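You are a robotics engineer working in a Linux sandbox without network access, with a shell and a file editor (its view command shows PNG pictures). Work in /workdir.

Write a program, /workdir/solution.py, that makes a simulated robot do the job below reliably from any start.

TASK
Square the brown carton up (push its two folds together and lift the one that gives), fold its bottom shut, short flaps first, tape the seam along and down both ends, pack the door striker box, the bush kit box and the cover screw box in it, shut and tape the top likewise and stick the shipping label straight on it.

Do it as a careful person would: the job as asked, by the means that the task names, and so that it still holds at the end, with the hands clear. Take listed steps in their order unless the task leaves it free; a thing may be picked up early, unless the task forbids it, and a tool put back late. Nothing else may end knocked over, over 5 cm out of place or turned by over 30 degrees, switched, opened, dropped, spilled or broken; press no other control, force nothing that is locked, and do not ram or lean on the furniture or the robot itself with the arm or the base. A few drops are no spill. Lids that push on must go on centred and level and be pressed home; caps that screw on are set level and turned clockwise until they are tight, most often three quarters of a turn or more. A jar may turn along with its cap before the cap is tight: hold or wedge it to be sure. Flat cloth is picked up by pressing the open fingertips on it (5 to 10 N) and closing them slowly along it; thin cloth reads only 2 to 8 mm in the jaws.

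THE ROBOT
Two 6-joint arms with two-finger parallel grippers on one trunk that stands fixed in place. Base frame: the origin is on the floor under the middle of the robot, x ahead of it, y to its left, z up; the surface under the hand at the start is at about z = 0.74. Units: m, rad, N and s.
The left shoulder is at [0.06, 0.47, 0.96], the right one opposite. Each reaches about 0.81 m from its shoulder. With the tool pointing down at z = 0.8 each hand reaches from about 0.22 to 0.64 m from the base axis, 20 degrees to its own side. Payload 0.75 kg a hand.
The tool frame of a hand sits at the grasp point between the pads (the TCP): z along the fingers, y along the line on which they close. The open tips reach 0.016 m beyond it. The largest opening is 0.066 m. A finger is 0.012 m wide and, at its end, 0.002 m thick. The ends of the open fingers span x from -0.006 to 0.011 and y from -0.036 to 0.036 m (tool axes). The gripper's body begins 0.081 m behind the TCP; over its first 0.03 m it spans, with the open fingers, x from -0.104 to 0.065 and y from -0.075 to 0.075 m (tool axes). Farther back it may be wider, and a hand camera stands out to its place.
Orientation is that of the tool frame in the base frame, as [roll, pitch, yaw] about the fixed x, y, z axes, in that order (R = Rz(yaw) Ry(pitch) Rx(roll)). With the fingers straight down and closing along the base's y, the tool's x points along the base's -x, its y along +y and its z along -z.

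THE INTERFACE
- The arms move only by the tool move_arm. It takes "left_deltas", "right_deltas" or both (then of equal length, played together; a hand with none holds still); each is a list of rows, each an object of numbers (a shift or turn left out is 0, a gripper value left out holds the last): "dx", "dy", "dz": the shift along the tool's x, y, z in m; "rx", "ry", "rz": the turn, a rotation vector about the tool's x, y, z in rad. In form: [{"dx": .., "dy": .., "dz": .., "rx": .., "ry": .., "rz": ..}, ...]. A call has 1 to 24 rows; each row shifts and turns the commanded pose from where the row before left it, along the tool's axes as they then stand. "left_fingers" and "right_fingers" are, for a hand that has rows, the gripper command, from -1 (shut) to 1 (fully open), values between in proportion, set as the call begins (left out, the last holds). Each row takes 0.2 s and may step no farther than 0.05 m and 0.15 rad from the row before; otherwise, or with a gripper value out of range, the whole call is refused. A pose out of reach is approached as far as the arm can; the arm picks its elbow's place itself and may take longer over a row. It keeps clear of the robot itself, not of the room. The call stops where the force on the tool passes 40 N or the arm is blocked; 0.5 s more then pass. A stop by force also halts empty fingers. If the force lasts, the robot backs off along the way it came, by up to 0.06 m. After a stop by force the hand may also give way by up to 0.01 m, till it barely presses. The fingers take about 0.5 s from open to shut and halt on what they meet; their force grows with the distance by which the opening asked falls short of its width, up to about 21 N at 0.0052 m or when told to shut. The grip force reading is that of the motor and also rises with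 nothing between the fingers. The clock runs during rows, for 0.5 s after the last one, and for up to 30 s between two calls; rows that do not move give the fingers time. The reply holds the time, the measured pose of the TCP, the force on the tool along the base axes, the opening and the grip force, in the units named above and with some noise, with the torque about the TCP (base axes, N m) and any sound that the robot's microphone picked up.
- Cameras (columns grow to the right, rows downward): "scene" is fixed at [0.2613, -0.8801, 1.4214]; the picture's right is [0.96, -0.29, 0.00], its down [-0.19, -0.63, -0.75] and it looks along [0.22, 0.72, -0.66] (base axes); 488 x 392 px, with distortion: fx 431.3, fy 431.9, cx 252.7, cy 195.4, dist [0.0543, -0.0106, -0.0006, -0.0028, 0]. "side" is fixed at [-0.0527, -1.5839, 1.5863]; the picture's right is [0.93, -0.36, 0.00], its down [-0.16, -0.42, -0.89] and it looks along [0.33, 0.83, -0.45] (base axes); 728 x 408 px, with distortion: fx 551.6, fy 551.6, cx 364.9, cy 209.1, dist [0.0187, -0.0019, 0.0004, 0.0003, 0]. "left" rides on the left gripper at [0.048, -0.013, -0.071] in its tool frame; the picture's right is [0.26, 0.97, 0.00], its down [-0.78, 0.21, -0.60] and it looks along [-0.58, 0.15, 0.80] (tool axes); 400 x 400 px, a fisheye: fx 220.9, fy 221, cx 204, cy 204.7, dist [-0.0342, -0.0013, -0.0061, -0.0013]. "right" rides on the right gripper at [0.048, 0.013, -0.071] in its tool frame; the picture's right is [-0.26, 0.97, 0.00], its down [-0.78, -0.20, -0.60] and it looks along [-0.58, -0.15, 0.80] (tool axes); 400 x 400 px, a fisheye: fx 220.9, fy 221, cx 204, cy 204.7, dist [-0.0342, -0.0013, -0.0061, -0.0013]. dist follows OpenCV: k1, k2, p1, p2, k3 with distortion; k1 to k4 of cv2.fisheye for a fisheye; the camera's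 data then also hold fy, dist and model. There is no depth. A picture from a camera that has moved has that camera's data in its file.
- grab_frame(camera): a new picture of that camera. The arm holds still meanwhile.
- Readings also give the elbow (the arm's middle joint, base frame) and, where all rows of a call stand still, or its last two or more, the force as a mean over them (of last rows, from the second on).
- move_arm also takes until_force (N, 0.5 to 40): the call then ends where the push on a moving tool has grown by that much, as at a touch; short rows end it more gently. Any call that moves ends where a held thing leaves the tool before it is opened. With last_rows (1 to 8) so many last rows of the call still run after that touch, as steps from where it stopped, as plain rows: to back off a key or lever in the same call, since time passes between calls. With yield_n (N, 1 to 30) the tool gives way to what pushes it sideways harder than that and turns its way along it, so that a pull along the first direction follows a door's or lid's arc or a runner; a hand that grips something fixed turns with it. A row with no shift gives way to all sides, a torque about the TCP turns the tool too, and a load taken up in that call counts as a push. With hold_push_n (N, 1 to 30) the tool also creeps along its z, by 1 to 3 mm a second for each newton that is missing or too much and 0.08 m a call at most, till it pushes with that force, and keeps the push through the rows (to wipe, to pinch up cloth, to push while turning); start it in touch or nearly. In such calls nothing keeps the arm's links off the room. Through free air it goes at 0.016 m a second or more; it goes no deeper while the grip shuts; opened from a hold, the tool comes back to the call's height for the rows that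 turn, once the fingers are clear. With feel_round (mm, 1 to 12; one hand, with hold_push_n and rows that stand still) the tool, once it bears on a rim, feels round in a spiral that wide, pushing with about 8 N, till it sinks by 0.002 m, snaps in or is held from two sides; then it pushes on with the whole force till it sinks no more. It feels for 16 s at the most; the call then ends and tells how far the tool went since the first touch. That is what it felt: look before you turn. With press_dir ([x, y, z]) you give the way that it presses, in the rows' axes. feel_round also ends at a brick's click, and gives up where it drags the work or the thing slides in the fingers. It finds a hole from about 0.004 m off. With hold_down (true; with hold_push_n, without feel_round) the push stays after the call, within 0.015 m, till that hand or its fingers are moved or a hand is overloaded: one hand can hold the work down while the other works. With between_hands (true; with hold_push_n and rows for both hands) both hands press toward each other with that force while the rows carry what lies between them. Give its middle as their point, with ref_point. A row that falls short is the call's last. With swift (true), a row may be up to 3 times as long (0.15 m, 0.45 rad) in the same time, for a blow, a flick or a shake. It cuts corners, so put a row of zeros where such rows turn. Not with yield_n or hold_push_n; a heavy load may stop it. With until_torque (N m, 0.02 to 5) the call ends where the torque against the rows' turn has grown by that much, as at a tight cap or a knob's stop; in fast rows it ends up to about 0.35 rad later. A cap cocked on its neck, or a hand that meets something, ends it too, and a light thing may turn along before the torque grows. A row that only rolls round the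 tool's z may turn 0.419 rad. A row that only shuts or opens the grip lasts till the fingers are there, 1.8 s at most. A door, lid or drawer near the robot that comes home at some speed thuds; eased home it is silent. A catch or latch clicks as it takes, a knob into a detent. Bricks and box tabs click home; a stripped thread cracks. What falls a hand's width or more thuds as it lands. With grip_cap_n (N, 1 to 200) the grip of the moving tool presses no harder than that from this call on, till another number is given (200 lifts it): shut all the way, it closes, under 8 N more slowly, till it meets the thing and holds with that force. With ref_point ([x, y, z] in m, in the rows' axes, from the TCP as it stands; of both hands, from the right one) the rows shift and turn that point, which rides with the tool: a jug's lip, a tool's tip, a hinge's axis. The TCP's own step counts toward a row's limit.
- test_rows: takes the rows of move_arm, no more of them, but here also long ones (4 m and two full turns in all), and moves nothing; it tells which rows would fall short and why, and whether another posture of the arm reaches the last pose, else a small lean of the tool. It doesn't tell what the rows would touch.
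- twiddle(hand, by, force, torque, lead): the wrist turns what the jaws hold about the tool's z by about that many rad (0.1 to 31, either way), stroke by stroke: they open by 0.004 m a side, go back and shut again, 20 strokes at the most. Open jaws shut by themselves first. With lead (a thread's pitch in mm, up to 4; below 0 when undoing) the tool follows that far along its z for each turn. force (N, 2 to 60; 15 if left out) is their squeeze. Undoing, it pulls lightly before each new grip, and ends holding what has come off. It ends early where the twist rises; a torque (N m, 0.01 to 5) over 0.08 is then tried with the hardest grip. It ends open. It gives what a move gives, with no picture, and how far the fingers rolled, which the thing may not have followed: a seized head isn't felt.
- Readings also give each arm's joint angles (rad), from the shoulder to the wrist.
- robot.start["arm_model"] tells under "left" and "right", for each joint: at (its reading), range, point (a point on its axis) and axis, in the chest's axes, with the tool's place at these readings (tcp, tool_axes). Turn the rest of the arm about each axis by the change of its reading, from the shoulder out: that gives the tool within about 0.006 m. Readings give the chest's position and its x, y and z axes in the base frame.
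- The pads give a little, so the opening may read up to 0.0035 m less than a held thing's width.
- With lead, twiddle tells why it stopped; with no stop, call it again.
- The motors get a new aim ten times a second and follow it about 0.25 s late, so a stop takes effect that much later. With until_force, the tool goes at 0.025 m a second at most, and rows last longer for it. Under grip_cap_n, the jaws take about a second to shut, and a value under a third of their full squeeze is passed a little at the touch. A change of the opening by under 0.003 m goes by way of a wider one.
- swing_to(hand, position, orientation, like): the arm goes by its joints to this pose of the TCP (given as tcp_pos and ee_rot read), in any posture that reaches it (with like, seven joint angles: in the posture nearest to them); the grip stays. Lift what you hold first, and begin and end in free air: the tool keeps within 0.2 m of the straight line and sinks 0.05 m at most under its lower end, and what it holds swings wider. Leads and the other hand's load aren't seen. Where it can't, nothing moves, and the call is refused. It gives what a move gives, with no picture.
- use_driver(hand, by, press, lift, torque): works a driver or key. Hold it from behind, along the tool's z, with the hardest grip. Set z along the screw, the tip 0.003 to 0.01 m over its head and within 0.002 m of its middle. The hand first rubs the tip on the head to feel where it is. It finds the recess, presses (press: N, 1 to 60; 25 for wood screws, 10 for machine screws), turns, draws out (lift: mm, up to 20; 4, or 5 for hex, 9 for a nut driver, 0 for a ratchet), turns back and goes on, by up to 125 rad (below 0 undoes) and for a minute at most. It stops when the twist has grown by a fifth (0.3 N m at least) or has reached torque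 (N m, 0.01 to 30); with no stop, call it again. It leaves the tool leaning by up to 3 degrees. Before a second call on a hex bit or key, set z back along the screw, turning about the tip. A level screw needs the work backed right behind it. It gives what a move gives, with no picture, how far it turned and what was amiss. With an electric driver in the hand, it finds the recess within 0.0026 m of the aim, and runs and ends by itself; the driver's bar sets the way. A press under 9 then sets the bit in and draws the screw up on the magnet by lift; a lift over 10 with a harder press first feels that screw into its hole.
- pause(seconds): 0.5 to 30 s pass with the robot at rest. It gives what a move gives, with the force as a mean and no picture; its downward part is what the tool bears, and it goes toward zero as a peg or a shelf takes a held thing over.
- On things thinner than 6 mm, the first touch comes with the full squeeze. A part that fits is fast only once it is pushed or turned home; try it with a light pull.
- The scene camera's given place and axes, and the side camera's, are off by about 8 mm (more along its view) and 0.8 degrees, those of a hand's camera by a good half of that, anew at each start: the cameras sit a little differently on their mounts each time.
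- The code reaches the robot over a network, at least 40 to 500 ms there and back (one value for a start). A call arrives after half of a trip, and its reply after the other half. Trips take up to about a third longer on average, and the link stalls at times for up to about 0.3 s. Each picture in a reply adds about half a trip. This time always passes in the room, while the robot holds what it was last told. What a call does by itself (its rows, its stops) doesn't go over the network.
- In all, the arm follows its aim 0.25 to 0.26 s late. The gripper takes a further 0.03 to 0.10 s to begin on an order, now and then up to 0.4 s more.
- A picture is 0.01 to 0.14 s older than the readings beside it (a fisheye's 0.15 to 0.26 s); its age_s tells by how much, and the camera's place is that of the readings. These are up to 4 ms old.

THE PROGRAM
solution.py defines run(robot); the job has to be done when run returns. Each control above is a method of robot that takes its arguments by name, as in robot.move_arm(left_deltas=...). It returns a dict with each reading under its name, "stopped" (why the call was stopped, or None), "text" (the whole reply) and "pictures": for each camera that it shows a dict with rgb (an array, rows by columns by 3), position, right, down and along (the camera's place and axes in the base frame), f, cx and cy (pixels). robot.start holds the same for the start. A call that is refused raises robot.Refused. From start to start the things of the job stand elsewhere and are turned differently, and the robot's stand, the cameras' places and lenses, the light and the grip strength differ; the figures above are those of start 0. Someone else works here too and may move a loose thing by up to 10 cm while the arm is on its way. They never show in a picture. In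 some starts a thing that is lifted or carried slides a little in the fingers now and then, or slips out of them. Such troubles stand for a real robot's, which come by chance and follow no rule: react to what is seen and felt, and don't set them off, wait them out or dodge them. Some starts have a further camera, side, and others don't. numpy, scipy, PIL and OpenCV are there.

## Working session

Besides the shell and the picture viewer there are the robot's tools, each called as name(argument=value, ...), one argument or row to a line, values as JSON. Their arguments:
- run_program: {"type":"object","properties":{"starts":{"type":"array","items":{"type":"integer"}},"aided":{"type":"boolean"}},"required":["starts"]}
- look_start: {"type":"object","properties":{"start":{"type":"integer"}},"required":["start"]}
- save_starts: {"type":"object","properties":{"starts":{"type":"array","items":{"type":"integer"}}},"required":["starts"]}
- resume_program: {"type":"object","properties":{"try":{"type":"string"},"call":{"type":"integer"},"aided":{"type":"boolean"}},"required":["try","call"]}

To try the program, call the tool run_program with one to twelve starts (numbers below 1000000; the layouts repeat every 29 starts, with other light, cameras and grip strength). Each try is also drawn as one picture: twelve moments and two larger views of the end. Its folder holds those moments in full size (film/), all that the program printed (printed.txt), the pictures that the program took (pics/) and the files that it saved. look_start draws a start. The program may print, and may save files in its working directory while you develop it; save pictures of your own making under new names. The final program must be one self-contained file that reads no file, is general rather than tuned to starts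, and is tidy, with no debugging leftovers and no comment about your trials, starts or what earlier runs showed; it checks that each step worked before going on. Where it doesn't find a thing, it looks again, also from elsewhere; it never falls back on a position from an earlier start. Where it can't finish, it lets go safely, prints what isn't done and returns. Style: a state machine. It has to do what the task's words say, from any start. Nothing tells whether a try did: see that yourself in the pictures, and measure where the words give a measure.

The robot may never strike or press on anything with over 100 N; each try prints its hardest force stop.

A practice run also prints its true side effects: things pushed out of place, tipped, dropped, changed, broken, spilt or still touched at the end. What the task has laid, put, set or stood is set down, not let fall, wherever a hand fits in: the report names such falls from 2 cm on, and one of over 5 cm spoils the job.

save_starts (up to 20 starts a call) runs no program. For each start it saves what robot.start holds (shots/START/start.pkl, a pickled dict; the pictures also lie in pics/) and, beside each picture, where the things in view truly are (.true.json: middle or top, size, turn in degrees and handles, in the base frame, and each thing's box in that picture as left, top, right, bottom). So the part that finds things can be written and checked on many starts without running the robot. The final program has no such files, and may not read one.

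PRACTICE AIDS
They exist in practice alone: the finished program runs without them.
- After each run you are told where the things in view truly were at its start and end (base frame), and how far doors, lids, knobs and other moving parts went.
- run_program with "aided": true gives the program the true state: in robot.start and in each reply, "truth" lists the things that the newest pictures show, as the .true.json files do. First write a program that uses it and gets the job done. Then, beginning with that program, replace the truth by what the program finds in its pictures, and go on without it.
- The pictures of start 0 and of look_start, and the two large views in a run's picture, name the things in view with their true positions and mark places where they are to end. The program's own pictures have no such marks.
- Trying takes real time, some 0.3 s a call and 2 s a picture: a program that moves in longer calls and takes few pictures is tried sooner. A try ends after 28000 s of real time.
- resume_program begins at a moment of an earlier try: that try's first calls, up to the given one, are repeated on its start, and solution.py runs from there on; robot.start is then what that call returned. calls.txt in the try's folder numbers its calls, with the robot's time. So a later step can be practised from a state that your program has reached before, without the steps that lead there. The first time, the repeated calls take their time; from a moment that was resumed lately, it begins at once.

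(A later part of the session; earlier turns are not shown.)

```bash
cd /workdir && sed -n 1,380p src/i_job.py
```

```text
# ---------------------------------------------------------------- the job

SLOTS = dict(zip(BOXES, (-0.063, 0.062, 0.0)))
SHUT = (90, 90, 90, 90)


class Job(Lookout):
    """The state machine. Each state checks its own result and returns the next state, or raises Trouble."""

    def __init__(self, robot):
        super().__init__(robot)
        self.both = self.left, self.right
        self.packed, self.visits, self.setbacks = [], Counter(), Counter()
        self.packing_place = self.gun_home = self.gun_grip = self.tipping_place = self.label_grip = self.box_in_hand = None

    @property
    def top(self):
        return self.places[CARTON] + Z * (self.middle + UPRIGHT)

    def each(self, path, *args):
        return {hand: path(hand, *args) for hand in self.both}

    def cost(self, paths, touching=(), gap=OPEN):
        return sum(self.entry(hand, poses, touching, gap)[1] for hand, poses in paths.items())

    @contextmanager
    def supposing(self, changes):
        """Lets a plan be made for a room in which some things stand elsewhere."""
        room, self.room = self.room, Room({**self.room, **changes})
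        try:
            yield
        finally:
            self.room = room

    # ------------------------------------------------------------ getting ready

    def survey(self):
        self.choose_rest(View(self.robot.start['pictures']['scene']))
        self.room['unseen'] = [Block(on_bench(0.6, 0, 0), (0.72, 3, 0.08)), Block(on_bench(0.85, -0.2, 0), (0.4, 0.8, 0.24))]
        self.grip({hand: OPEN for hand in self.both})
        self.search(FLAT_CARTON, spot_flat)
        self.learn_arms()
        views = [self.picture(camera) for camera in self.fixed]
        for camera, view in zip(self.fixed, views):
            view.pose = self.mounts[camera] = mounting(view, self.places[FLAT_CARTON])
        for name in ('leaflet', GUN, 'label', *BOXES):
            self.search(name, self.spotter(name), views)
        self.margin = 0.025
        for name in (GUN, 'label', *BOXES):
            self.sight(name)
        del self.room['unseen']
        self.packing_place = self.choose_packing_place()
        return self.make_room

    def choose_packing_place(self):
        def cost(place):
            if self.room.space(bulk(CARTON, place)[0]) < 0.02:
                return np.inf
            total = self.cost(self.each(turning_over, STATION, place, self.turning_height(place))) \
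                + self.cost(self.each(shifting, place, STATION, UPRIGHT, 0))
            for name, y in SLOTS.items():
                down = slot(place, self.sizes[name], packing_grips(self.sizes[name])[0], y)
                total += self.cost({self.left: [down + Z * 0.2, down]}) + 100 * max(0, self.left.stretch(down + Z * 0.2) - 0.95)
            return total + 30 * place.apart(STATION)[0] + 3 * place.apart(STATION)[1]

        with self.supposing({name: [] for name in (FLAT_CARTON, *BOXES)}):
            return min((on_bench(x, y, h) for x in (0.34, 0.37) for y in (-0.06, -0.03, 0) for h in turns(-30, 1, 15)), key=cost)

    def turning_height(self, place):
        swept = Block(place @ Pose(X * 0.03), (0.24, 0.26, 0.1))
        return 0.165 if self.room.space(swept, but=[CARTON, FLAT_CARTON]) > 0 else 0.23

    def squaring(self, hand, place):
        ready = lying_hold(hand, place, 2, out=0.012)
        return [ready + Z * 0.06, ready, *(lying_hold(hand, place, a) for a in (2, 30, 72)), *standing_up(hand, place, STANDING)]

    def can_square(self, place, space):
        with self.supposing({name: [] for name in (FLAT_CARTON, *BOXES)}):
            return abs(place.yaw + np.pi / 2) < 16 * DEG and 0.345 < place.p[0] < 0.47 \
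                and self.room.space(bulk(FLAT_CARTON, place)[0]) > space and self.cost(self.each(self.squaring, place), ['bench'], 0) < 16

    def choose_squaring_place(self):
        """The place nearest to the flat carton's own where it can be squared up."""
        now = self.places[FLAT_CARTON]
        if self.can_square(now, 0.008) and self.can_square(now - Y * 0.005, 0):
            return now
        options = [on_bench(x, y, yaw) for x in (0.38, 0.41, 0.44) for y in np.arange(-0.22, -0.02, 0.015) for yaw in turns(-100, -79, 10)]
        options.sort(key=lambda place: place.apart(now)[0] + 0.1 * place.apart(now)[1] + 0.25 * abs(place.yaw + np.pi / 2))
        for slack, place in product((0.015, 0.005), options):
            if all(self.can_square(place + d * slack, 0.015) for d in (-Y, X, Y * 0.5)):
                return place
        raise Trouble('there is no room to square the carton up')

    def sliding_way(self, start, goal):
        """Places by which the flat carton slides to a goal past the things that stay."""
        centre = Pose(X * HALF_WIDE)
        far, turn = (start @ centre).apart(goal @ centre)
        way, count = [start], int(max(far / 0.02, turn / (8 * DEG))) + 1
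        for left in range(count, 1, -1):
            wish = (way[-1] @ centre).toward(goal @ centre, 1 / left) @ centre.inv
            way.append(max((wish + vec(x, y, 0) for x, y in product((-0.02, -0.01, 0, 0.01, 0.02), repeat=2)),
                           key=lambda place: 5 * min(self.room.space(bulk(FLAT_CARTON, place)[0], [FLAT_CARTON, *BOXES]), 0.015)
                           + 5 * min((place @ centre).p[0], 0.36) - place.apart(wish)[0]))
        return way + [goal]

    def make_room(self):
        """Takes the boxes out of the way of the carton and the hands, then slides the flat carton into place."""
        start, goal = self.places[FLAT_CARTON], self.choose_squaring_place()
        way = self.sliding_way(start, goal)
        zone = [bulk(FLAT_CARTON, place)[0].footprint() for place in way] + [Block(STATION, (0.2, 0.33, 0.1)).footprint()]
        zone += [Block(STATION.toward(self.packing_place, s), (0.2, 0.29, 0.1)).footprint() for s in (0.5, 1)]
        zone += [self.shape(hand, hand.solve(lying_hold(hand, goal, a, out=0.012)), 0) for hand in self.both for a in (2, 72)]
        zone = np.vstack(zone)
        in_the_way = [name for name in BOXES if self.room[name][0].distance(zone) < 0.008]
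        if self.park(in_the_way + [name for name in self.awkward_boxes() if name not in in_the_way], zone):
            return self.make_room
        if in_the_way:
            raise Trouble(f'the {in_the_way[0]} cannot be put aside')
        if goal is start:
            return self.square_up
        self.slide(way)
        return self.make_room

    def best_grip(self, hand, name, place, grips):
        """The grip that suits a box at a place best: (cost, grip)."""
        def cost(grip):
            path = [place @ grip + Z * 0.06, place @ grip]
            return self.cost({hand: path}, ['bench', name], self.jaws(name)) + 60 * max(0, hand.stretch(path[0]) - 0.95) \
                + 10 * abs(grip.R[0, 1]) + 40 * abs(grip(TIP)[0]) + 2 * grip.R[2, 2]

        if self.room['label'][1].distance(Block(place, self.sizes[name]).footprint()) < 0.004:
            return np.inf, None
        return min(((cost(grip), grip) for grip in grips(self.sizes[name])), key=first)

    def jaws(self, name):
        return min(OPEN, self.sizes[name][1] + 0.022)

    def packable(self, name, place, gone=()):
        with self.supposing({**{n: [] for n in (FLAT_CARTON, name, *gone)}, CARTON: [Block(self.packing_place, (0.18, 0.25, 0.18))]}):
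            return self.best_grip(self.left, name, place, packing_grips)[0] < 2.5

    def awkward_boxes(self):
        """The boxes that the left hand could not pack from where they stand, in whatever order."""
        gone = list(self.packed)
        for name in (*BOXES, *BOXES):
            if name not in gone and self.packable(name, self.places[name], gone):
                gone.append(name)
        return [name for name in BOXES if name not in gone]

    def parking_places(self, name, zone):
        def space(place):
            block = Block(place, self.sizes[name] + (0, 0.02, 0))
            ground = block.footprint()
            return min(block.distance(zone), self.room.space(block, [name]), ground[:, 0].min() - 0.235, 0.42 - ground[:, 1].max())

        options = [on_bench(x, y, yaw) for x in np.arange(0.3, 0.59, 0.02) for y in np.arange(0.1, 0.37, 0.02) for yaw in turns(-90, 1, 45)]
        spaces = [(space(place), place) for place in options]
        for room, place in sorted(spaces, key=lambda s: s[1].apart(self.places[name])[0] - 10 * min(s[0], 0.04)):
            if room > 0.015 and self.packable(name, place, BOXES):
                yield place

    def passing_places(self, name, _zone):
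        """Free places that both hands reach, on the bench or on the flat carton."""
        flat = self.places[FLAT_CARTON]
        for y, x in product(np.arange(0.06, -0.21, -0.02), (0.36, 0.32, 0.4, 0.44, 0.52)):
            place = on_bench(x, y, -20 * DEG)
            if max(norm(place.p - hand.shoulder) for hand in self.both) > 0.72 or y < self.places[name].p[1]:
                continue
            if self.room.space(Block(place, self.sizes[name]), [name]) > 0.025:
                yield place
            elif flat and (np.abs(flat.inv(place.p) - X * HALF_WIDE) < (0.155, 0.095, 1)).all():
                yield place + Z * 0.011

    def park(self, names, zone):
        """Moves one of some boxes to a better place; False if none can be moved.
        One that only the right hand reaches is passed over first, one that is hemmed in is shoved free."""
        hemmed_in = list(names)
        for hand, places in ((self.left, self.parking_places), (self.right, self.passing_places)):
            plans = [(*self.best_grip(hand, name, self.places[name], fetching_grips), name) for name in hemmed_in]
            for _, grip, name in sorted((plan for plan in plans if plan[0] < np.inf), key=first):
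                hemmed_in.remove(name)
                held = aligned(grip)
                for goal in (place @ Pose(R=rz(turn)) for place in places(name, zone) for turn in (0, np.pi)):
                    if self.cost({hand: [goal @ held + Z * 0.07, goal @ held]}, ['bench', FLAT_CARTON, name], self.jaws(name)) < 3:
                        self.pick(hand, name, lambda size: [grip])
                        self.set_down(hand, name, goal, held)
                        return True
        return any(self.shove_free(name) for name in hemmed_in)

    def set_down(self, hand, name, goal, grip):
        self.enter({hand: [goal @ grip + Z * 0.07, goal @ grip]}, ['bench', FLAT_CARTON])
        self.go({hand: [goal @ grip + Z * 0.015, (goal @ grip).pushing(-2 * Z)]}, 0.08)
        self.release(hand, self.jaws(name))
        self.note(name, goal)
        self.go({hand: goal @ grip + Z * 0.06})

    def shove_free(self, name):
        """Shoves a box to where there is more room; False if it cannot be done."""
        def space(place):
            return min(self.room.space(Block(place, self.sizes[name]), [name]), 0.04) - 0.2 * norm(place.p - STATION.p - Y * 0.2)

        now = space(self.sight(name))
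        return self.push(name, self.shoving_plans(name, np.zeros(3), self.sizes[name] / 2, lambda end: space(end) - now))

    def pick(self, hand, name, grips):
        """Takes a box after a last look from close by, and returns the hand's pose in the box's frame."""
        for _ in range(5):
            place = self.places[name]
            cost, grip = self.best_grip(hand, name, place, grips)
            if cost == np.inf:
                raise Trouble(f'the {name} cannot be gripped where it is')
            self.enter({hand: [place @ grip + Z * 0.06, place @ grip]}, ['bench', name], {hand: OPEN})
            if not self.measure(name, [self.picture(hand.side)]):
                self.sight(name)
            elif (np.array(self.places[name].apart(place)) < (0.008, 0.1)).all():
                break
        else:
            raise Trouble(f'the {name} does not keep its place')
        place, size = self.places[name], self.sizes[name]
        self.go({hand: place @ grip + Z * 0.03}, grips={hand: self.jaws(name)})
        self.settle(hand)
        self.go({hand: place @ grip}, 0.06)
        self.grip({hand: 0})
        if abs(hand.gap - size[1] + 0.001) > 0.005:
            raise Trouble(f'the fingers missed the {name}')
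        grip = aligned(grip)
        ends = [vec(s * (size[0] - size[1]) / 2, 0, size[2] / 2) for s in (-1, 1)]
        hand.carry(balls(grip.inv, rod(*ends, size[1] * 0.55, 3)), (0.15, grip.inv(0, 0, 0)))
        self.room[name], self.box_in_hand = [], (hand, name, place, grip)
        self.go({hand: hand.aim + Z * 0.06})
        return grip

    def release(self, hand, gap):
        hand.push, self.box_in_hand = np.zeros(3), None
        hand.carry()
        self.grip({hand: gap})

    def push_plan(self, hand, name, places, spot, inward, force):
        """The best way for a hand to go along with a spot on a thing's edge: (cost, path)."""
        if max(norm(place(spot) - hand.shoulder) for place in places) < 0.79:
            for dip, roll in LOW_AIMS:
                path = edge_push(hand, places, spot, inward, dip, roll, force)
                if path and max(map(hand.stretch, path)) < 0.985:
                    cost = self.cost({hand: path}, ['bench', name], 0)
                    if cost < 4:
                        return cost, path
        return np.inf, None

    def clamping_plans(self, way):
        """Ways to take the flat carton along between two hands on opposite edges, as far as they reach."""
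        grips = [(axis, a, b) for axis, span in ((0, 0.09), (1, 0.15)) for a in np.arange(-span, span + 0.01, 0.03)
                 for b in (a, a - 0.06, a + 0.06) if abs(b) < span + 0.01]
        for count in range(len(way), 1, -2):
            places, options = way[:count], []
            for (axis, a, b), sign in product(grips, (1, -1)):
                out, along = np.eye(3)[axis] * sign, np.eye(3)[1 - axis]
                spots = X * HALF_WIDE + out * FLAT_HALF + along * a, X * HALF_WIDE - out * FLAT_HALF + along * b
                in_slot = axis and min(abs(abs(a) - 0.035), abs(abs(b) - 0.035)) < 0.015
                if not in_slot and all(place(spots[0])[1] > place(spots[1])[1] - 0.03 for place in places):
                    far = max(norm(place(spot) - hand.shoulder) for place in places for hand, spot in zip(self.both, spots))
                    options.append((max(far, 0.7) + 0.2 * abs(a - b) + 0.1 * abs(a + b) + 0.02 * axis, spots, out))
            for _, spots, out in sorted(options, key=first)[:12]:
                paths = {hand: self.push_plan(hand, FLAT_CARTON, places, spot, out * hand.sign, 3.5)[1]
                         for hand, spot in zip(self.both, spots)}
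                if all(paths.values()):
                    yield paths, places[-1]

    def shoving_plans(self, name, middle, half, gain):
        """Ways to shove a thing straight ahead with one hand, those that gain most first."""
        place, options = self.places[name], []
        room = min(self.room.space(Block(place @ Pose(middle), half * 2), [name]), 0.008)
        for quarter, slant, far in product(turns(0, 360, 90), turns(-24, 25, 12), (0.06, 0.04, 0.02)):
            inward, ahead = rz(quarter) @ X, rz(quarter + slant) @ X
            end = place @ Pose(ahead * far)
            if gain(end) > 0.005 and self.room.space(Block(end @ Pose(middle), half * 2), [name]) >= room - 0.001:
                spot = middle - ahead * abs(half @ inward) / np.cos(slant)
                options.append((0.02 * abs(slant) - gain(end), end, spot, inward))
        for (_, end, spot, inward), hand in product(sorted(options, key=first), self.both):
            path = self.push_plan(hand, name, [place, end], spot, inward, 0.5)[1]
            if path:
                yield {hand: path}, end

    def push(self, name, plans):
        """Carries out the first of some plans to push a thing; False if there is none."""
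        paths, end = next(plans, (None, None))
        if paths:
            self.enter(paths, ['bench', name], {hand: 0 for hand in paths})
            self.go({hand: path[1] + Z * 0.006 for hand, path in paths.items()}, 0.08)
            self.settle(*paths)
            self.go({hand: path[1:] for hand, path in paths.items()}, 0.05)
            self.note(name, end)
            self.grip({hand: OPEN for hand in paths})
            self.sight(name)
        return bool(paths)

    def slide(self, way):
        """Slides the flat carton along a way; where two hands cannot take it, one shoves it toward them."""
        middle = X * HALF_WIDE
        handy = STATION.p + vec(0.04, -0.04, 0)

        def gain(end):
            return norm(way[0](middle) - handy) - norm(end(middle) - handy)

        if not self.push(FLAT_CARTON, chain(self.clamping_plans(way), self.shoving_plans(FLAT_CARTON, middle, FLAT_HALF, gain))):
            raise Trouble('the flat carton is out of reach')

    # ------------------------------------------------------------ squaring up

    def held_opening(self):
        """How far the carton is open, in degrees, from the distance between the fingers in its two folds."""
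        half = norm(self.left.at(TIP) - self.right.at(TIP)) / 2 - 0.0015
        return np.arccos(np.clip((half ** 2 - HALF_LONG ** 2 - HALF_WIDE ** 2) / (2 * HALF_LONG * HALF_WIDE), -1, 1)) / DEG

    def push_folds(self, place, offset):
        """Pushes the two folds together and lifts the one that gives; False if the carton stays flat.
        It gives only where the fingers bear level with the creases, so they first feel for the bench."""
        def holds(*args, **more):
            return {hand: lying_hold(hand, place, *args, **more) + Z * lift[hand] for hand in self.both}

        lift = {hand: BENCH + 0.001 - lying_hold(hand, place, 2)(TIP)[2] for hand in self.both}
        self.go({hand: [pose + Z * 0.006, pose.pushing(-5 * Z)] for hand, pose in holds(2, out=0.012).items()}, 0.06)
        lift = {hand: hand.at(TIP)[2] - BENCH - 0.002 for hand in self.both}
        lift[self.right] += offset
        level = holds(2)[self.right](TIP)[2]
        for _ in range(4):
            self.go(holds(2, out=0.008), 0.05)
            self.go(holds(2, 3), 0.03)
            miss = self.right.at(TIP)[2] - level
            if abs(miss) < 0.0007:
                break
            lift[self.right] -= 0.8 * miss
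        self.go({hand: [holds(2, force)[hand] for force in (8, 14, 19)] for hand in self.both})
        for opening, force in SQUARING:
            self.go(holds(opening, force), 0.05)
            if opening == 30 and self.held_opening() < 22:
                self.go({hand: [holds(2, 12)[hand], holds(2, 3)[hand], holds(2, out=0.012)[hand]] for hand in self.both}, 0.05)
                return False
        return True

    def square_up(self):
        place = self.places[FLAT_CARTON]
        with self.supposing({FLAT_CARTON: []}):
            self.enter(self.each(self.squaring, place), ['bench'], {hand: 0 for hand in self.both})
        if not self.measure(FLAT_CARTON, [self.picture(camera) for camera in (LEFT, RIGHT, 'scene')]):
            self.sight(FLAT_CARTON)
        if self.places[FLAT_CARTON].apart(place)[0] > 0.008:
            return self.make_room
        place = self.places[FLAT_CARTON]
        if not self.push_folds(place, (0.0005, 0.002, -0.001, 0.0012, -0.002)[self.setbacks['square_up'] % 5]):
            raise Trouble('the carton stays flat')
        self.note(FLAT_CARTON, None)
        self.go(self.each(standing_up, place, STANDING), 0.08)
        self.middle = BOTTOM_UP
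        self.note(CARTON, STANDING)
        return self.break_creases

    def break_creases(self):
        """Bends the walls on past square, so far that they spring back to it."""
        asked = 90
        while self.held_opening() < 124 and asked < 155:
            asked += min(15, 128 - self.held_opening())
            self.go(self.each(standing_hold, STANDING, asked, 3), 0.04)
        self.wait(3)
        self.go({hand: [standing_hold(hand, STANDING, a) for a in (120, 105, 90)] + [standing_hold(hand, STANDING, 90, out=0.035)]
                 for hand in self.both}, 0.04)
        self.go({hand: hand.aim + Z * 0.04 for hand in self.both}, grips={hand: OPEN for hand in self.both})
        self.opening = np.pi / 2
        return self.set_at_station

    def set_at_station(self):
        for _ in range(3):
            place = self.sight_carton((0, 0, 0, 0))
            if (np.array(place.apart(STATION)) < (0.012, 4 * DEG)).all():
                return self.fold_short_flaps
            self.clamp_along(self.each(shifting, place, STATION, self.middle, 10 if self.packed else 6), STATION)
        raise Trouble('the carton does not come to stand where it can be taped')

    def clamp_along(self, paths, end):
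```

```bash
cd /workdir && sed -n 381,740p src/i_job.py
```

```text
        with self.supposing({CARTON: []}):
            goals = self.entries(paths)
        self.grip({hand: OPEN for hand in self.both})
        self.travel(goals)
        self.go({hand: path[1] for hand, path in paths.items()})
        self.settle(*self.both)
        self.go({hand: path[2:] for hand, path in paths.items()}, 0.055)
        self.note(CARTON, end)

    # ------------------------------------------------------------ folding shut

    def fold_short_flaps(self):
        """Both at once, and far down, so that they stay nearly level."""
        top = self.top
        paths = {hand: [short_flap(hand, top, 0, 0.035)] + [short_flap(hand, top, a) for a in (*range(0, 121, 15), 133)]
                 for hand in self.both}
        self.grip({hand: 0 for hand in self.both})
        with self.supposing({CARTON: []}):
            goals = self.entries(paths)
        self.travel(goals)
        self.go({hand: path[1:] for hand, path in paths.items()}, 0.07)
        self.wait(10)
        self.snap()  # DEV
        self.go({hand: path[-2:4:-1] + [path[5] + Z * 0.07 - top.R @ Y * hand.sign * 0.08] for hand, path in paths.items()}, 0.08)
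        self.grip({hand: OPEN for hand in self.both})
        self.sight_carton((0, 82, 0, 82))
        return self.fold_long_flaps

    def fold_long_flaps(self):
        top, left, right = self.top, self.left, self.right
        self.grip({left: 0.04, right: OPEN})
        with self.supposing({CARTON: []}):
            goals = self.entries({right: [wedge(top, 0.12), wedge(top, 0)], left: pinching(left, top)})
        self.travel(goals)
        self.go({left: pinching(left, top)[1:3], right: [wedge(top, 0.06), wedge(top, 0.025)]}, 0.1)
        self.settle(left, right)
        self.take_flap(left)
        self.snap()  # DEV
        self.go({right: wedge(top, -0.018)}, 0.05)
        self.go({left: [pinch(left, top, a).pushing(-3 * Z) for a in (15, 30, 45, 55)]}, 0.08)
        self.snap()  # DEV
        self.go({right: wedge(top, 0.12)}, 0.1, {right: 0.04})
        self.go({left: [pinch(left, top, a).pushing(-3 * Z) for a in (70, 80)]}, 0.08)
        with self.supposing({CARTON: []}):
            goals = self.entries({right: pinching(right, top)})
        self.travel(goals)
        self.go({right: pinching(right, top)[1:3]}, 0.1)
        self.settle(right)
        self.take_flap(right)
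        angles = (15, 30, 45, 60, 70, 80)
        self.go({right: [pinch(right, top, a).pushing(-Z) for a in angles],
                 left: [pinch(left, top, 80).pushing(-3 * Z * (1 - a / 80)) for a in angles]}, 0.08)
        self.wait(4)
        self.snap()  # DEV
        self.go({left: [pinch(left, top, a) for a in (68, 55)]}, 0.1)
        self.grip({left: 0.02})
        self.go({left: [pinch(left, top, 48, 0.05), pinch(left, top, 48, 0.06) + Z * 0.05]}, 0.1)
        self.flaps = vec(45, 85, 80, 85) * DEG
        self.note(CARTON, self.places[CARTON])
        self.enter({left: [seam_hold(top, 35, 0.03) + Z * 0.03, seam_hold(top, 90), side_hold(top)]}, [CARTON], {left: OPEN})
        self.go({left: seam_hold(top, 35, 0.03)})
        self.go({left: [seam_hold(top, a, 0, force) for a, force in ((45, 0), (60, 3), (75, 5), (80, 5))]}, 0.05)
        self.snap()  # DEV
        self.grip({right: 0.008})
        self.go({right: pinch(right, top, 78, 0.06)}, 0.1)
        self.go({left: seam_hold(top, 90, 0, 15), right: pinch(right, top, 78, 0.1) + Z * 0.05}, 0.06)
        self.flaps = np.full(4, np.pi / 2)
        self.sight_carton((85, 90, 85, 90))
        return self.take_gun

    def take_flap(self, hand):
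        self.grip({hand: 0})

    # ------------------------------------------------------------ taping

    def roller(self, y, z, tilt, push=(0, 0, 0)):
        return (gun_on_seam(self.top, y, z, tilt) @ self.gun_grip).pushing(self.top.R @ push)

    def roller_at(self):
        return self.top.inv(self.right.at(self.right.bears_at))

    @contextmanager
    def level_wrist(self):
        """Keeps the right forearm from rolling while the wrist passes through straight."""
        self.right.stride[3] = 0.01
        try:
            yield
        finally:
            self.right.stride[3] = self.right.stride[0]

    def choose_tipping_place(self):
        """Where the lying gun can be rolled onto its roll by bending the wrist alone."""
        def cost(option):
            heading, far, lying = option
            with self.level_wrist():
                effort = self.cost({self.right: [tipped(lying, a) @ GUN_GRIP for a in range(0, 91, 15)]}, ['bench', GUN], 0.02)
            space = self.room.distance(balls(lying, GUN_BALLS), ['bench', GUN])
            return effort + abs(heading + 15) / 10 + 30 * abs(far - 0.53) + 500 * max(0, 0.015 - space)

        foot = vec(*self.right.foot(self.right.shoulder)[:2], BENCH + GUN_HEIGHT + GUN_GRIP.p[2])
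        return min(((heading, far, put(GUN_GRIP.p, foot + rz(heading * DEG) @ X * far, rz((heading + 92) * DEG)))
                    for heading in (-25, -15, -5) for far in (0.47, 0.5, 0.53)), key=cost)[2]

    def take_gun(self):
        right = self.right
        self.grip({right: OPEN})
        for _ in range(5):
            place = self.places[GUN]
            grasp = (place + Z * GUN_HEIGHT) @ GUN_GRIP
            self.travel({right: self.gun_posture(grasp + Z * 0.09)})
            if not self.measure(GUN, [self.picture(RIGHT)]):
                self.sight(GUN)
            elif self.places[GUN].apart(place)[0] < 0.01:
                break
        else:
            raise Trouble('the tape gun does not keep its place')
        self.gun_home = self.places[GUN] + Z * GUN_HEIGHT
        self.tipping_place = lying = self.choose_tipping_place()
        grasp = self.gun_home @ GUN_GRIP
        self.go({right: [grasp + Z * 0.06, grasp]}, 0.08, {right: 0.05})
        self.settle(right)
        self.grip({right: 0})
        if abs(right.gap - 0.02) > 0.005:
            raise Trouble('the fingers missed the tape gun')
        self.gun_grip = GUN_GRIP + (self.gun_home.inv(right.at.p) - GUN_GRIP.p) * (1, 0, 1)
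        self.room[GUN] = []
        self.bear_gun(False)
        self.go({right: [put(HUB, self.gun_home(HUB), lying.R) @ self.gun_grip, lying @ self.gun_grip]}, 0.08)
        with self.level_wrist():
            self.go({right: [tipped(lying, a) @ self.gun_grip for a in range(10, 91, 10)]}, 0.08)
        self.bear_gun(True)
        self.go({right: right.aim + Z * 0.03}, 0.06)
        return self.tape_seam

    def gun_posture(self, pose):
        for turn in turns(0, 41, 4):
            for q in self.right.solutions(Pose(pose.p, rz(turn) @ pose.R)):
                if q[4] > 0 and q[5] > 0:
                    return q
        raise Trouble('the tape gun is out of reach')

    def bear_gun(self, lifted):
        inward = self.gun_grip.inv
        load = (0.65, inward(0.01, 0, 0)) if lifted else (0.2, np.zeros(3))
        self.right.carry(balls(inward, GUN_BALLS), load, inward(ROLLER if lifted else HUB))

    def tape_seam(self):
        """One strip: up the near end, along the seam and down the far end. The edges are rounded without pressure."""
        left, right, roller, wall = self.left, self.right, self.roller, OUTER_LONG + 0.0115
        self.go({right: [roller(y, -0.04, 45) for y in (-0.19, -0.15, -wall)]}, 0.07)
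        self.heard = ''
        for force in (4, 6, 8, 10, 12, 14):
            self.go({right: roller(-wall, -0.04, 45, (0, force, 0))}, 0.04)
            if 'rip' in self.heard:
                break
        else:
            raise Trouble('the tape does not take on the carton')
        self.go({right: roller(-wall, 0, 45, (0, force, 3))}, 0.03)
        self.go({right: roller(-wall, 0.022, 35)}, 0.07)
        for y in (-0.101, -0.094, -0.087):
            self.go({right: [roller(-0.11, 0.024, 12), roller(y, 0.02, 12), roller(y, 0.012, 12, (0, 2, -10))]}, 0.04)
            print('   land', self.roller_at().round(4))  # DEV
            if self.roller_at()[1] > -OUTER_LONG + 0.002:
                break
        self.go({right: roller(0, 0.012, 12, (0, 2, -10))}, 0.04)
        print('   mid', self.roller_at().round(4))  # DEV
        self.go({left: left.aim.pushing((0, 0, 0)) + Z * 0.02}, 0.05)
        self.go({left: side_hold(self.top) + Z * 0.02}, 0.1, {left: 0.003})
        self.go({left: side_hold(self.top).pushing(-14 * Z)}, 0.05)
        self.go({right: roller(0.103, 0.012, 0, (0, 1, -10))}, 0.04)
        print('   end', self.roller_at().round(4))  # DEV
        self.go({right: [roller(0.103, 0.014, -5), roller(0.108, 0.016, FAR_WALL_TILT)]}, 0.06)
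        self.go({right: [roller(wall + 0.003, z, FAR_WALL_TILT) for z in (0.012, -0.01)]}, 0.03)
        self.settle(right)
        print('   round', self.roller_at().round(4))  # DEV
        for z, force in ((-0.01, 6), (-0.012, 10), (-0.03, 10), (-0.048, 10)):
            self.go({right: roller(wall, z, FAR_WALL_TILT, (0, -force, 0))}, 0.03)
            print('   far', self.roller_at().round(4))  # DEV
        self.snap()  # DEV
        early = 'snap' in self.heard  # DEV
        for y, tilt, force in ((wall, -38, 5), (wall + 0.005, -33, 8), (0.15, -35, 0), (0.18, -35, 0), (0.22, -35, 0)):
            if 'snap' not in self.heard:
                self.go({right: roller(y, -0.046, tilt, (0, -force, 0))}, 0.05)
        self.go({right: [roller(0.15, -0.04, -35), roller(0.15, 0.04, -15), roller(-0.2, 0.04, 45)]}, 0.1)
        self.go({left: left.aim.pushing((0, 0, 0)) + Z * 0.05}, 0.06)
        print('early', early, self.heard)  # DEV
        return self.put_gun_back

    def put_gun_back(self):
        right, lying, grip = self.right, self.tipping_place, self.gun_grip
        self.go({right: [tipped(lying, 90) @ grip + Z * 0.03, tipped(lying, 90) @ grip]}, 0.08)
        self.bear_gun(False)
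        with self.level_wrist():
            self.go({right: [tipped(lying, a) @ grip for a in range(80, -1, -10)]}, 0.08)
        self.go({right: [put(HUB, self.gun_home(HUB), lying.R) @ grip, self.gun_home @ grip]}, 0.08)
        self.release(right, 0.05)
        self.note(GUN, self.gun_home - Z * GUN_HEIGHT)
        self.go({right: right.aim + Z * 0.09}, grips={right: OPEN})
        self.grip({self.left: OPEN})
        self.sight_carton(SHUT)
        return self.make_room_for_label if self.packed else self.turn_over

    # ------------------------------------------------------------ packing

    def turn_over(self):
        end = self.packing_place
        self.clamp_along(self.each(turning_over, self.places[CARTON], end, self.turning_height(end)), end)
        self.middle, self.opening = UPRIGHT, np.pi - self.opening
        return self.pack

    def pack(self):
        left, carton = self.left, self.sight_carton((0, 0, 0, 0))
        self.travel({self.right: self.rest[self.right]})
        waiting = [name for name in BOXES if name not in self.packed]
        cost, name = min(((max(self.best_grip(left, name, self.places[name], packing_grips)[0], 2.5), name) for name in waiting), key=first)
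        if cost > 6:
            if not self.park(waiting, Block(carton, (0.2, 0.29, 0.1)).footprint()):
                raise Trouble(f'the {name} cannot be taken from where it is')
            return self.pack
        grip = self.pick(left, name, packing_grips)
        down = slot(carton, self.sizes[name], grip, SLOTS[name])
        with self.supposing({CARTON: []}):
            goals = self.entries({left: [down + Z * 0.2, down]}, ['bench'])
        self.travel(goals)
        self.settle(left)
        self.go({left: down + Z * 0.04}, 0.08)
        self.move({left: down}, 0.03)
        self.snap('left', 'scene')  # DEV
        self.release(left, min(OPEN, self.sizes[name][1] + 0.012))
        self.packed.append(name)
        self.go({left: [down + Z * 0.03, down + Z * 0.2]}, 0.08)
        return self.set_at_station if len(self.packed) == len(BOXES) else self.pack

    # ------------------------------------------------------------ labelling

    def label_plan(self, place):
        """The best way to label a carton that stands at a place: (cost, grip, the left hand's way to peel the label)."""
        top, plans = place + Z * 2 * UPRIGHT, []
        with self.supposing({CARTON: bulk(CARTON, place, self.height)}):
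            for skew, roll in product((-30, -45, -60, -72), (90, -90)):
                grip = label_grip(skew, roll)
                cost = self.cost({self.left: laying(top, grip)}, [CARTON], 0) + abs(skew + 45) / 30
                for tilt in (20, 30, 40):
                    path = peeling(self.places['label'], grip, tilt)
                    plans.append((cost + self.cost({self.left: path}, ['label'], 0.03) + tilt / 10 - 2, grip, path))
        return min(plans, key=first)

    def make_room_for_label(self):
        now = self.places[CARTON]
        if self.label_plan(now)[0] > 4:
            others = [STATION + vec(x, y, 0) for x, y in ((-0.03, -0.03), (-0.04, -0.08), (-0.02, -0.13), (0.04, -0.08))]
            place = min([now] + [p for p in others if self.room.space(bulk(CARTON, p)[0], [CARTON]) > 0.04],
                        key=lambda p: self.label_plan(p)[0] + 30 * p.apart(now)[0])
            if place is not now:
                self.clamp_along(self.each(shifting, now, place, self.middle, 10), place)
                self.sight_carton(SHUT)
        return self.take_label

    def take_label(self):
        left = self.left
        self.sight('label')
        _, self.label_grip, path = self.label_plan(self.places[CARTON])
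        self.enter({left: path}, ['label'], {left: 0.03})
        self.go({left: path[1]})
        self.settle(left)
        self.go({left: path[2]}, 0.04)
        self.grip({left: 0})
        self.go({left: path[3:]}, 0.04)
        left.carry(balls(self.label_grip.inv, np.c_[np.vstack(drooping_label_faces(Pose(), 0.02)), np.zeros(16)]))
        return self.lay_label

    def lay_label(self):
        """Measures how the label hangs in the fingers, lays it on the carton and hands it over to the right hand."""
        left, right, top = self.left, self.right, self.top
        self.enter({left: laying(top, self.label_grip), right: watching(top)}, [CARTON], {right: OPEN})
        view, held = self.picture(RIGHT), left.at @ self.label_grip.inv

        def slip(v):
            return put(LABEL_END, LABEL_END + v[:3], rz(v[3]))

        fit = Fit([view], 'white', lambda v: drooping_label_faces(held @ slip(v) @ Pose(R=rx(v[4])), v[5]),
                  (0, 0, 0, 0, 0, 0.018), (0.008, 0.008, 0.002, 0.15, 0.05, 0.008))
        print('   label', fit.share, fit.counts, fit.values.round(4))  # DEV
        if fit.share < 0.5:
            raise Trouble('the label is not in the fingers')
        path = laying(top, slip(fit.values * (1, 1, 0, 1, 0, 0)).inv @ self.label_grip)
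        self.go({left: path[1]}, 0.05)
        self.settle(left)
        self.go({left: path[2]}, 0.03)
        self.go({right: pat(top, 0.04, 0.03)}, grips={right: 0.036})
        self.go({right: [pat(top, 0.04, 0, 5), pat(top, 0.04, 0.012), pat(top, 0.02, 0.012), pat(top, 0.02, 0, 5)]}, 0.05)
        self.release(left, 0.008)
        self.go({left: path[3]}, 0.03)
        self.go({left: path[4]})
        return self.press_label

    def press_label(self):
        top = self.top
        for x in np.linspace(0.045, -0.045, 10):
            self.go({self.right: [self.right.aim.pushing((0, 0, 0)) + Z * 0.01, pat(top, x, 0.01), pat(top, x, 0, 6), pat(top, x, 0, 6)]}, 0.06)
        self.go({self.right: [pat(top, -0.045, 0.03), watching(top)[0]]}, grips={self.right: OPEN})
        seat = label_seat(top) - Z * FEEDER[2]
        fit, place = fit_place([self.picture(RIGHT)], 'white', label_faces, seat)
        print('   stuck', fit.share, place.apart(seat), self.robot.T.get('shipping label'))  # DEV
        if fit.share < 0.6 or place.apart(seat)[1] > 6 * DEG:
            raise Trouble('the label does not lie flat and straight')
        self.stand_back()
        return None

    # ------------------------------------------------------------ the machine

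    def let_go(self):
        """Puts a box back that is still held, and takes the hands off the work."""
        if self.box_in_hand and self.box_in_hand[0].gap > 0.02:
            self.set_down(*self.box_in_hand)
        for hand in self.both:
            self.release(hand, max(hand.gap, 0.02))
            self.move({hand: hand.aim @ Pose(-Z * 0.03) + Z * 0.02}, 0.05)
        self.grip({hand: OPEN for hand in self.both})

    def recover(self):
        self.let_go()
        for name in BOXES:
            if name in self.room and not self.room[name] and name not in self.packed:
                self.sight(name)
        if self.failed in (self.make_room, self.square_up) and self.places[FLAT_CARTON]:
            self.sight(FLAT_CARTON)
            return self.make_room
        return self.failed if self.failed in (self.survey, self.pack) else None

    def run(self):
        state = self.survey
        while state:
            state = self.step(state)

    def step(self, state):
        name = state.__name__
        self.visits[name] += 1
        if self.visits[name] > 16 or self.setbacks[name] > 4:
            return None
        try:
            return state()
        except Trouble as trouble:
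            print(f'{name}: {trouble}')
            self.trouble()  # DEV
            self.setbacks[name] += 1
            if state != self.recover:
                self.failed = state
            return self.recover if self.failed in (self.survey, self.make_room, self.square_up, self.pack) else None


def run(robot):
    Job(robot).run()
```

```bash
cd /workdir && cat src/f_see.py
```

```text
# ---------------------------------------------------------------- finding and measuring

TINTS = {'brown': (1, 0, -1), 'red': (1, -1.3, 0.3), 'green': (-0.7, 1, -0.3), 'blue': (-0.7, -0.3, 1),
         'white': (0, 0.3, 0.7)}
SEARCH_MIN, SEARCH_MAX = vec(0.2, -0.85), vec(0.95, 0.5)


def tint(view, colour):
    """A picture that is the brighter the more a pixel has of the colour."""
    return cv2.GaussianBlur(view.rgb.astype(np.float32) @ np.float32(TINTS[colour]), (0, 0), 0.7)


def level_grid(low, high, step, z):
    xs, ys = np.meshgrid(np.arange(low[0], high[0], step), np.arange(low[1], high[1], step))
    return np.dstack([xs, ys, np.full_like(xs, z)])


def colour_mask(view, colour):
    rgb = cv2.GaussianBlur(view.rgb.astype(np.float32), (0, 0), 0.7) + 10
    seen = view.sample(rgb, level_grid((0.27, -0.7), (0.75, 0.4), 0.01, BENCH)).reshape(-1, 3)
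    grey = seen[(seen.min(1) > 65) & (seen.max(1) < 1.3 * seen.min(1))]
    r, g, b = np.log(rgb / (np.median(grey, 0) if len(grey) > 50 else 150)).transpose(2, 0, 1)
    masks = {'brown': (r - b > 0.3) & (r - b < 1.0) & (r - g > 0.1) & (r - g < 0.45) & (g - b > 0.12) & (r > -0.6),
             'red': (r - g > 0.45) & (g - b < 0.4 * (r - g)),
             'green': (g - r > 0.17) & (g - b > 0.1),
             'blue': (b - r > 0.35) & (b - g > 0.14),
             'white': (r > 0.18) & (b > 0)}
    return masks[colour].astype(np.uint8)


def blobs(view, mask, z, least, most):
    """The patches of a mask that lie over the bench and cover a fitting area: (middle, filled patch)."""
    for contour in cv2.findContours(mask, cv2.RETR_EXTERNAL, cv2.CHAIN_APPROX_SIMPLE)[0]:
        hull = cv2.convexHull(contour)[:, 0]
        if len(hull) < 3 or view.rays(hull)[:, 2].max() > -0.1:
            continue
        ground = view.on_level(hull, z)
        middle = (ground.min(0) + ground.max(0)) / 2
        if least < cv2.contourArea(np.float32(ground[:, :2])) < most \
                and (middle[:2] > SEARCH_MIN).all() and (middle[:2] < SEARCH_MAX).all():
            yield middle, cv2.fillConvexPoly(np.zeros_like(mask), hull, 1)


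def match(view, mask, faces_at, near, span, yaws, step, rim):
    """Where on the bench, within `span` of `near`, a shape best covers a mask: (score up to 1, place)."""
    level = np.vstack(faces_at(on_bench(0, 0, 0)))[:, 2].mean()
    lens, shadows = view.pose.p, []
    for yaw in yaws:
        faces = faces_at(on_bench(near[0], near[1], yaw))
        shadows.append([(lens + (f - lens) * (level - lens[2]) / (f[:, 2:] - lens[2]))[:, :2] - near[:2] for f in faces])
    half = int((max(np.abs(np.vstack(s)).max() for s in shadows) + rim) / step) + 1
    low = near[:2] - span
    ground = view.sample(mask.astype(np.float32), level_grid(low - half * step, near[:2] + span + half * step, step, level))
    best = -1.0, None
    for yaw, shadow in zip(yaws, shadows):
        inside = np.zeros((2 * half + 1, 2 * half + 1), np.float32)
        for face in shadow:
            cv2.fillConvexPoly(inside, np.int32((face / step + half) * 16), 1, shift=4)
        around = cv2.dilate(inside, np.ones((2 * int(rim / step) + 1,) * 2)) - inside
        scores = cv2.matchTemplate(ground, inside / inside.sum() - 0.6 * around / around.sum(), cv2.TM_CCORR)
        _, score, _, cell = cv2.minMaxLoc(scores)
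        if score > best[0]:
            best = score, on_bench(*(low + vec(*cell) * step), yaw)
    return best


def outline(view, faces):
    """Points on the outline of a shape that the robot does not hide: weights of its corners, and outward normals."""
    corners, weights, runs = np.vstack(faces), [], []
    canvas = np.zeros((view.rgb.shape[0] * 4, view.rgb.shape[1] * 4), np.uint8)
    spacing, pick, first = norm(np.ptp(corners, axis=0)) / 45, np.eye(len(corners)), 0
    for face in faces:
        border = []
        for k in range(len(face)):
            a, b = first + k, first + (k + 1) % len(face)
            count = int(norm(corners[b] - corners[a]) / spacing) + 1
            shares = (np.arange(count)[:, None] + 0.5) / count
            weights.append(pick[a] * (1 - shares) + pick[b] * shares)
            runs.append(np.tile(corners[b] - corners[a], (count, 1)))
            border += [corners[a], weights[-1] @ corners]
        first += len(face)
        cv2.fillPoly(canvas, [np.int32(np.clip(view.project(np.vstack(border)), -2000, 2000) * 64)], 1, shift=4)
    weights = np.vstack(weights)
    points = weights @ corners
    pixels = view.project(points)
    run = view.project(points + np.vstack(runs) * 0.01) - pixels
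    normals = run[:, ::-1] * (1, -1) / (np.linalg.norm(run, axis=1, keepdims=True) + 1e-9)
    behind, ahead = (cv2.remap(canvas, np.float32([(pixels + s * d * normals) * 4 for d in (0.5, 1.5, 3, 5)]), None,
                               cv2.INTER_NEAREST).mean(0) for s in (-1, 1))
    keep = (np.abs(behind - ahead) == 1) & view.shows(points)
    return weights[keep], (normals * (behind - ahead)[:, None])[keep]


def edges(image, pixels, normals, reach):
    """How far along each normal the picture falls off most steeply, and whether it does so clearly."""
    steps = np.arange(-reach - 1, reach + 1.1, 0.25)
    profiles = cv2.remap(image, np.float32(pixels[:, None] + normals[:, None] * steps[:, None]), None,
                         cv2.INTER_LINEAR, borderMode=cv2.BORDER_REPLICATE)
    fall = profiles[:, :-8] - profiles[:, 8:]
    best = (fall * (1 - 0.3 * (steps[4:-4] / reach) ** 2)).argmax(1)
    return steps[best + 4], fall[np.arange(len(best)), best] > 6


class Fit:
    """Lays the outline of `build(values)` on the edges in some views. `spread` is how far the guess may be off;
    `shares` tells for each view how much of the outline was met, `doubt` how well each value is known."""

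    def __init__(self, views, colour, build, guess, spread, reaches=(24, 12, 6, 3, 3)):
        guess, spread = np.array(guess, float), np.array(spread, float)
        images = [tint(view, colour) for view in views]
        x = np.zeros(len(guess))
        for reach in reaches:
            faces, found = build(guess + x * spread), []
            for view, image in zip(views, images):
                weights, normals = outline(view, faces)
                pixels = view.project(weights @ np.vstack(faces))
                off, clear = edges(image, pixels, normals, reach) if len(pixels) else (pixels[:, 0], np.zeros(0, bool))
                found.append((weights[clear], normals[clear], ((pixels * normals).sum(1) + off)[clear], len(clear)))

            def misses(x):
                corners = np.vstack(build(guess + x * spread))
                return [(view.project(w @ corners) * n).sum(1) - at for view, (w, n, at, _) in zip(views, found)]

            miss = np.concatenate(misses(x))
            slope = np.stack([np.concatenate(misses(x + d)) - miss for d in np.eye(len(x)) * 1e-3], 1) * 1e3
            weight = np.concatenate([np.full(len(f[2]), 1 if view.hand else 0.2) for view, f in zip(views, found)])
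            step = np.zeros(len(x))
            for scale in np.geomspace(reach, max(reach / 8, 0.6), 15):
                trust = slope.T * weight / (1 + ((miss + slope @ step) / scale) ** 2) ** 2 / (3 * scale) ** 2
                knowledge = trust @ slope + np.eye(len(x))
                step = -np.linalg.solve(knowledge, trust @ miss + x)
            x = x + step
        middle = np.vstack(faces).mean(0)
        slack = [0.8 + (0.0008 if view.hand else 0.003) * view.f[0] / norm(middle - view.pose.p) for view in views]
        met = np.array([(np.abs(m) < s).sum() for m, s in zip(misses(x), slack)])
        self.counts = np.array([f[3] for f in found])
        self.values, self.doubt = guess + x * spread, np.sqrt(np.diag(np.linalg.inv(knowledge))) * spread
        self.shares, self.share = met / np.maximum(self.counts, 1), met.sum() / max(self.counts.sum(), 20)


def flat_values(place):
    return vec(place.p[0], place.p[1], place.yaw)


def fit_place(views, colour, faces_at, place):
    lift = Z * (place.p[2] - BENCH)
    fit = Fit(views, colour, lambda v: faces_at(on_bench(*v[:3]) + lift + Z * v[3]), [*flat_values(place), 0], (0.03, 0.03, 0.3, 0.0006))
    return fit, on_bench(*fit.values[:3]) + lift


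def turns(first, last, step):
    return np.arange(first, last, step) * DEG


def best_of(matches, least):
    score, place = max(matches, key=lambda m: m[0], default=(0, None))
    return place if score > least else None


def spot_flat(view):
    middle, span = (SEARCH_MIN + SEARCH_MAX) / 2, (SEARCH_MAX - SEARCH_MIN) / 2
    return best_of([match(view, colour_mask(view, 'brown'), flat_faces, middle, span, turns(0, 180, 3), 0.005, 0.02)], 0.5)


def right_way_round(views, place):
    """The flat carton fits its outline both ways round; the dark slots between its upper flaps tell which it is."""
    def slots(place):
        darkness = 0.0
        for view in views:
            for v in (-0.11, -0.095, -0.08, -0.065, 0.065, 0.08, 0.095, 0.11):
                line = place(np.linspace((0.028, v, 0.011), (0.052, v, 0.011), 25))
                if view.shows(line).all():
                    red = view.sample(view.rgb, line[None])[0, :, 0]
                    darkness += 1 - red.min() / (np.median(red) + 1)
        return darkness

    turned = place @ Pose(X * 2 * HALF_WIDE, rz(np.pi))
    return turned if slots(turned) > 1.3 * slots(place) + 0.3 else place


def fit_flat(views, place):
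    for _ in range(2):
        fit, place = fit_place(views, 'brown', flat_faces, right_way_round(views, place))
    return fit, place


def spot_box(view, colour, size, avoid):
    top, found = size[0] * size[1], []
    mask = cv2.morphologyEx(colour_mask(view, colour), cv2.MORPH_CLOSE, np.ones((5, 5)))
    for middle, patch in blobs(view, mask, BENCH + size[2] / 2, 0.15 * top, 4.5 * top):
        if all(block.distance(np.r_[middle, 0.025][None]) > 0 for block in avoid):
            found.append(match(view, patch, lambda p: cuboid(p, size), middle, 0.04, turns(0, 180, 7.5), 0.002, 0.01))
    return best_of(found, 0.2)


def spot_gun(view):
    mask = colour_mask(view, 'red')
    return best_of([match(view, mask, lying_gun_faces, middle, 0.1, turns(0, 360, 5), 0.003, 0.012)
                    for middle, _ in blobs(view, mask, BENCH + 0.05, 0.002, 0.02)], 0.35)


def spot_label(view):
    """The label's place has its x toward the feeder, whose dark top shows round it."""
    white = cv2.morphologyEx(colour_mask(view, 'white'), cv2.MORPH_CLOSE, np.ones((5, 5)))
    light, found = view.rgb.max(2), []
    border = np.array([(x, y, FEEDER[2]) for x in (-0.01, 0.02, 0.05, 0.07) for y in (-0.048, 0.048)] + [(0.068, 0, FEEDER[2])])
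    for middle, patch in blobs(view, white, BENCH + FEEDER[2], 0.003, 0.012):
        score, place = match(view, patch, label_faces, middle, 0.03, turns(-88, 90, 4), 0.002, 0.008)
        found.append((score - view.sample(light, place(border)[None]).mean() / light[patch > 0].mean(), place))
    return best_of(found, 0.15)


def spot_leaflet(view):
    white = cv2.morphologyEx(colour_mask(view, 'white'), cv2.MORPH_OPEN, np.ones((3, 3)))
    found = []
    for near, patch in blobs(view, white, BENCH + 0.13, 0.04, 0.5):
        for span in (0.25, 0.05):
            score, place = match(view, patch, leaflet_faces, near, span, turns(-60, 61, 4), 0.006, 0.03)
            near = place.p
        found.append((score, place))
    return best_of(found, 0.3)


ARM_SPREAD = vec(10, 10, 10, 40, 40, 40, 6, 6, 4, 8, 8, 4, 4, 4, 8, 8) * 1e-3


def calibrate(views, place, reaches):
    """Fits the errors of the arms that took the views, and the place of the flat carton that they show."""
    hands = list(dict.fromkeys(view.hand for view in views))

    def build(values):
        for hand, errors in zip(hands, values[3:].reshape(-1, 16)):
            hand.set_errors(errors)
        for view in views:
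            view.place()
        return flat_faces(on_bench(*values[:3]))

    fit = Fit(views, 'brown', build, np.r_[flat_values(place), np.zeros(16 * len(hands))],
              np.r_[0.02, 0.02, 0.03, np.tile(ARM_SPREAD, len(hands))], reaches)
    return fit, on_bench(*fit.values[:3])


def mounting(view, place):
    """Where a fixed camera truly is, from the flat carton at a known place."""
    given = view.pose

    def build(values):
        view.pose = Pose(given.p + values[:3], rot(values[3:]) @ given.R)
        return flat_faces(place)

    fit = Fit([view], 'brown', build, np.zeros(6), [0.01] * 3 + [0.015] * 3, (20, 8, 3, 3))
    return view.pose if fit.share > 0.5 else given


def most_telling(arm, postures, count):
    """The postures whose pictures pin down an arm's errors best."""
    probes = [Arm(arm.side) for _ in ARM_SPREAD]
    for probe, errors in zip(probes, np.diag(ARM_SPREAD)):
        probe.set_errors(errors)
    plain, gains = Arm(arm.side), []
    for q in postures:
        moves = [(plain.true_pose(q) @ plain.lens).inv @ probe.true_pose(q) @ probe.lens for probe in probes]
        slope = np.array([np.r_[move.p / 0.001, rotvec(move.R) / 0.003] for move in moves])
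        gains.append(slope @ slope.T)
    gains, known, chosen = np.array(gains), np.eye(16), []
    for _ in range(count):
        best = np.linalg.slogdet(known + gains)[1].argmax()
        known = known + gains[best]
        gains[best] = 0
        chosen.append(postures[best])
    return chosen
```

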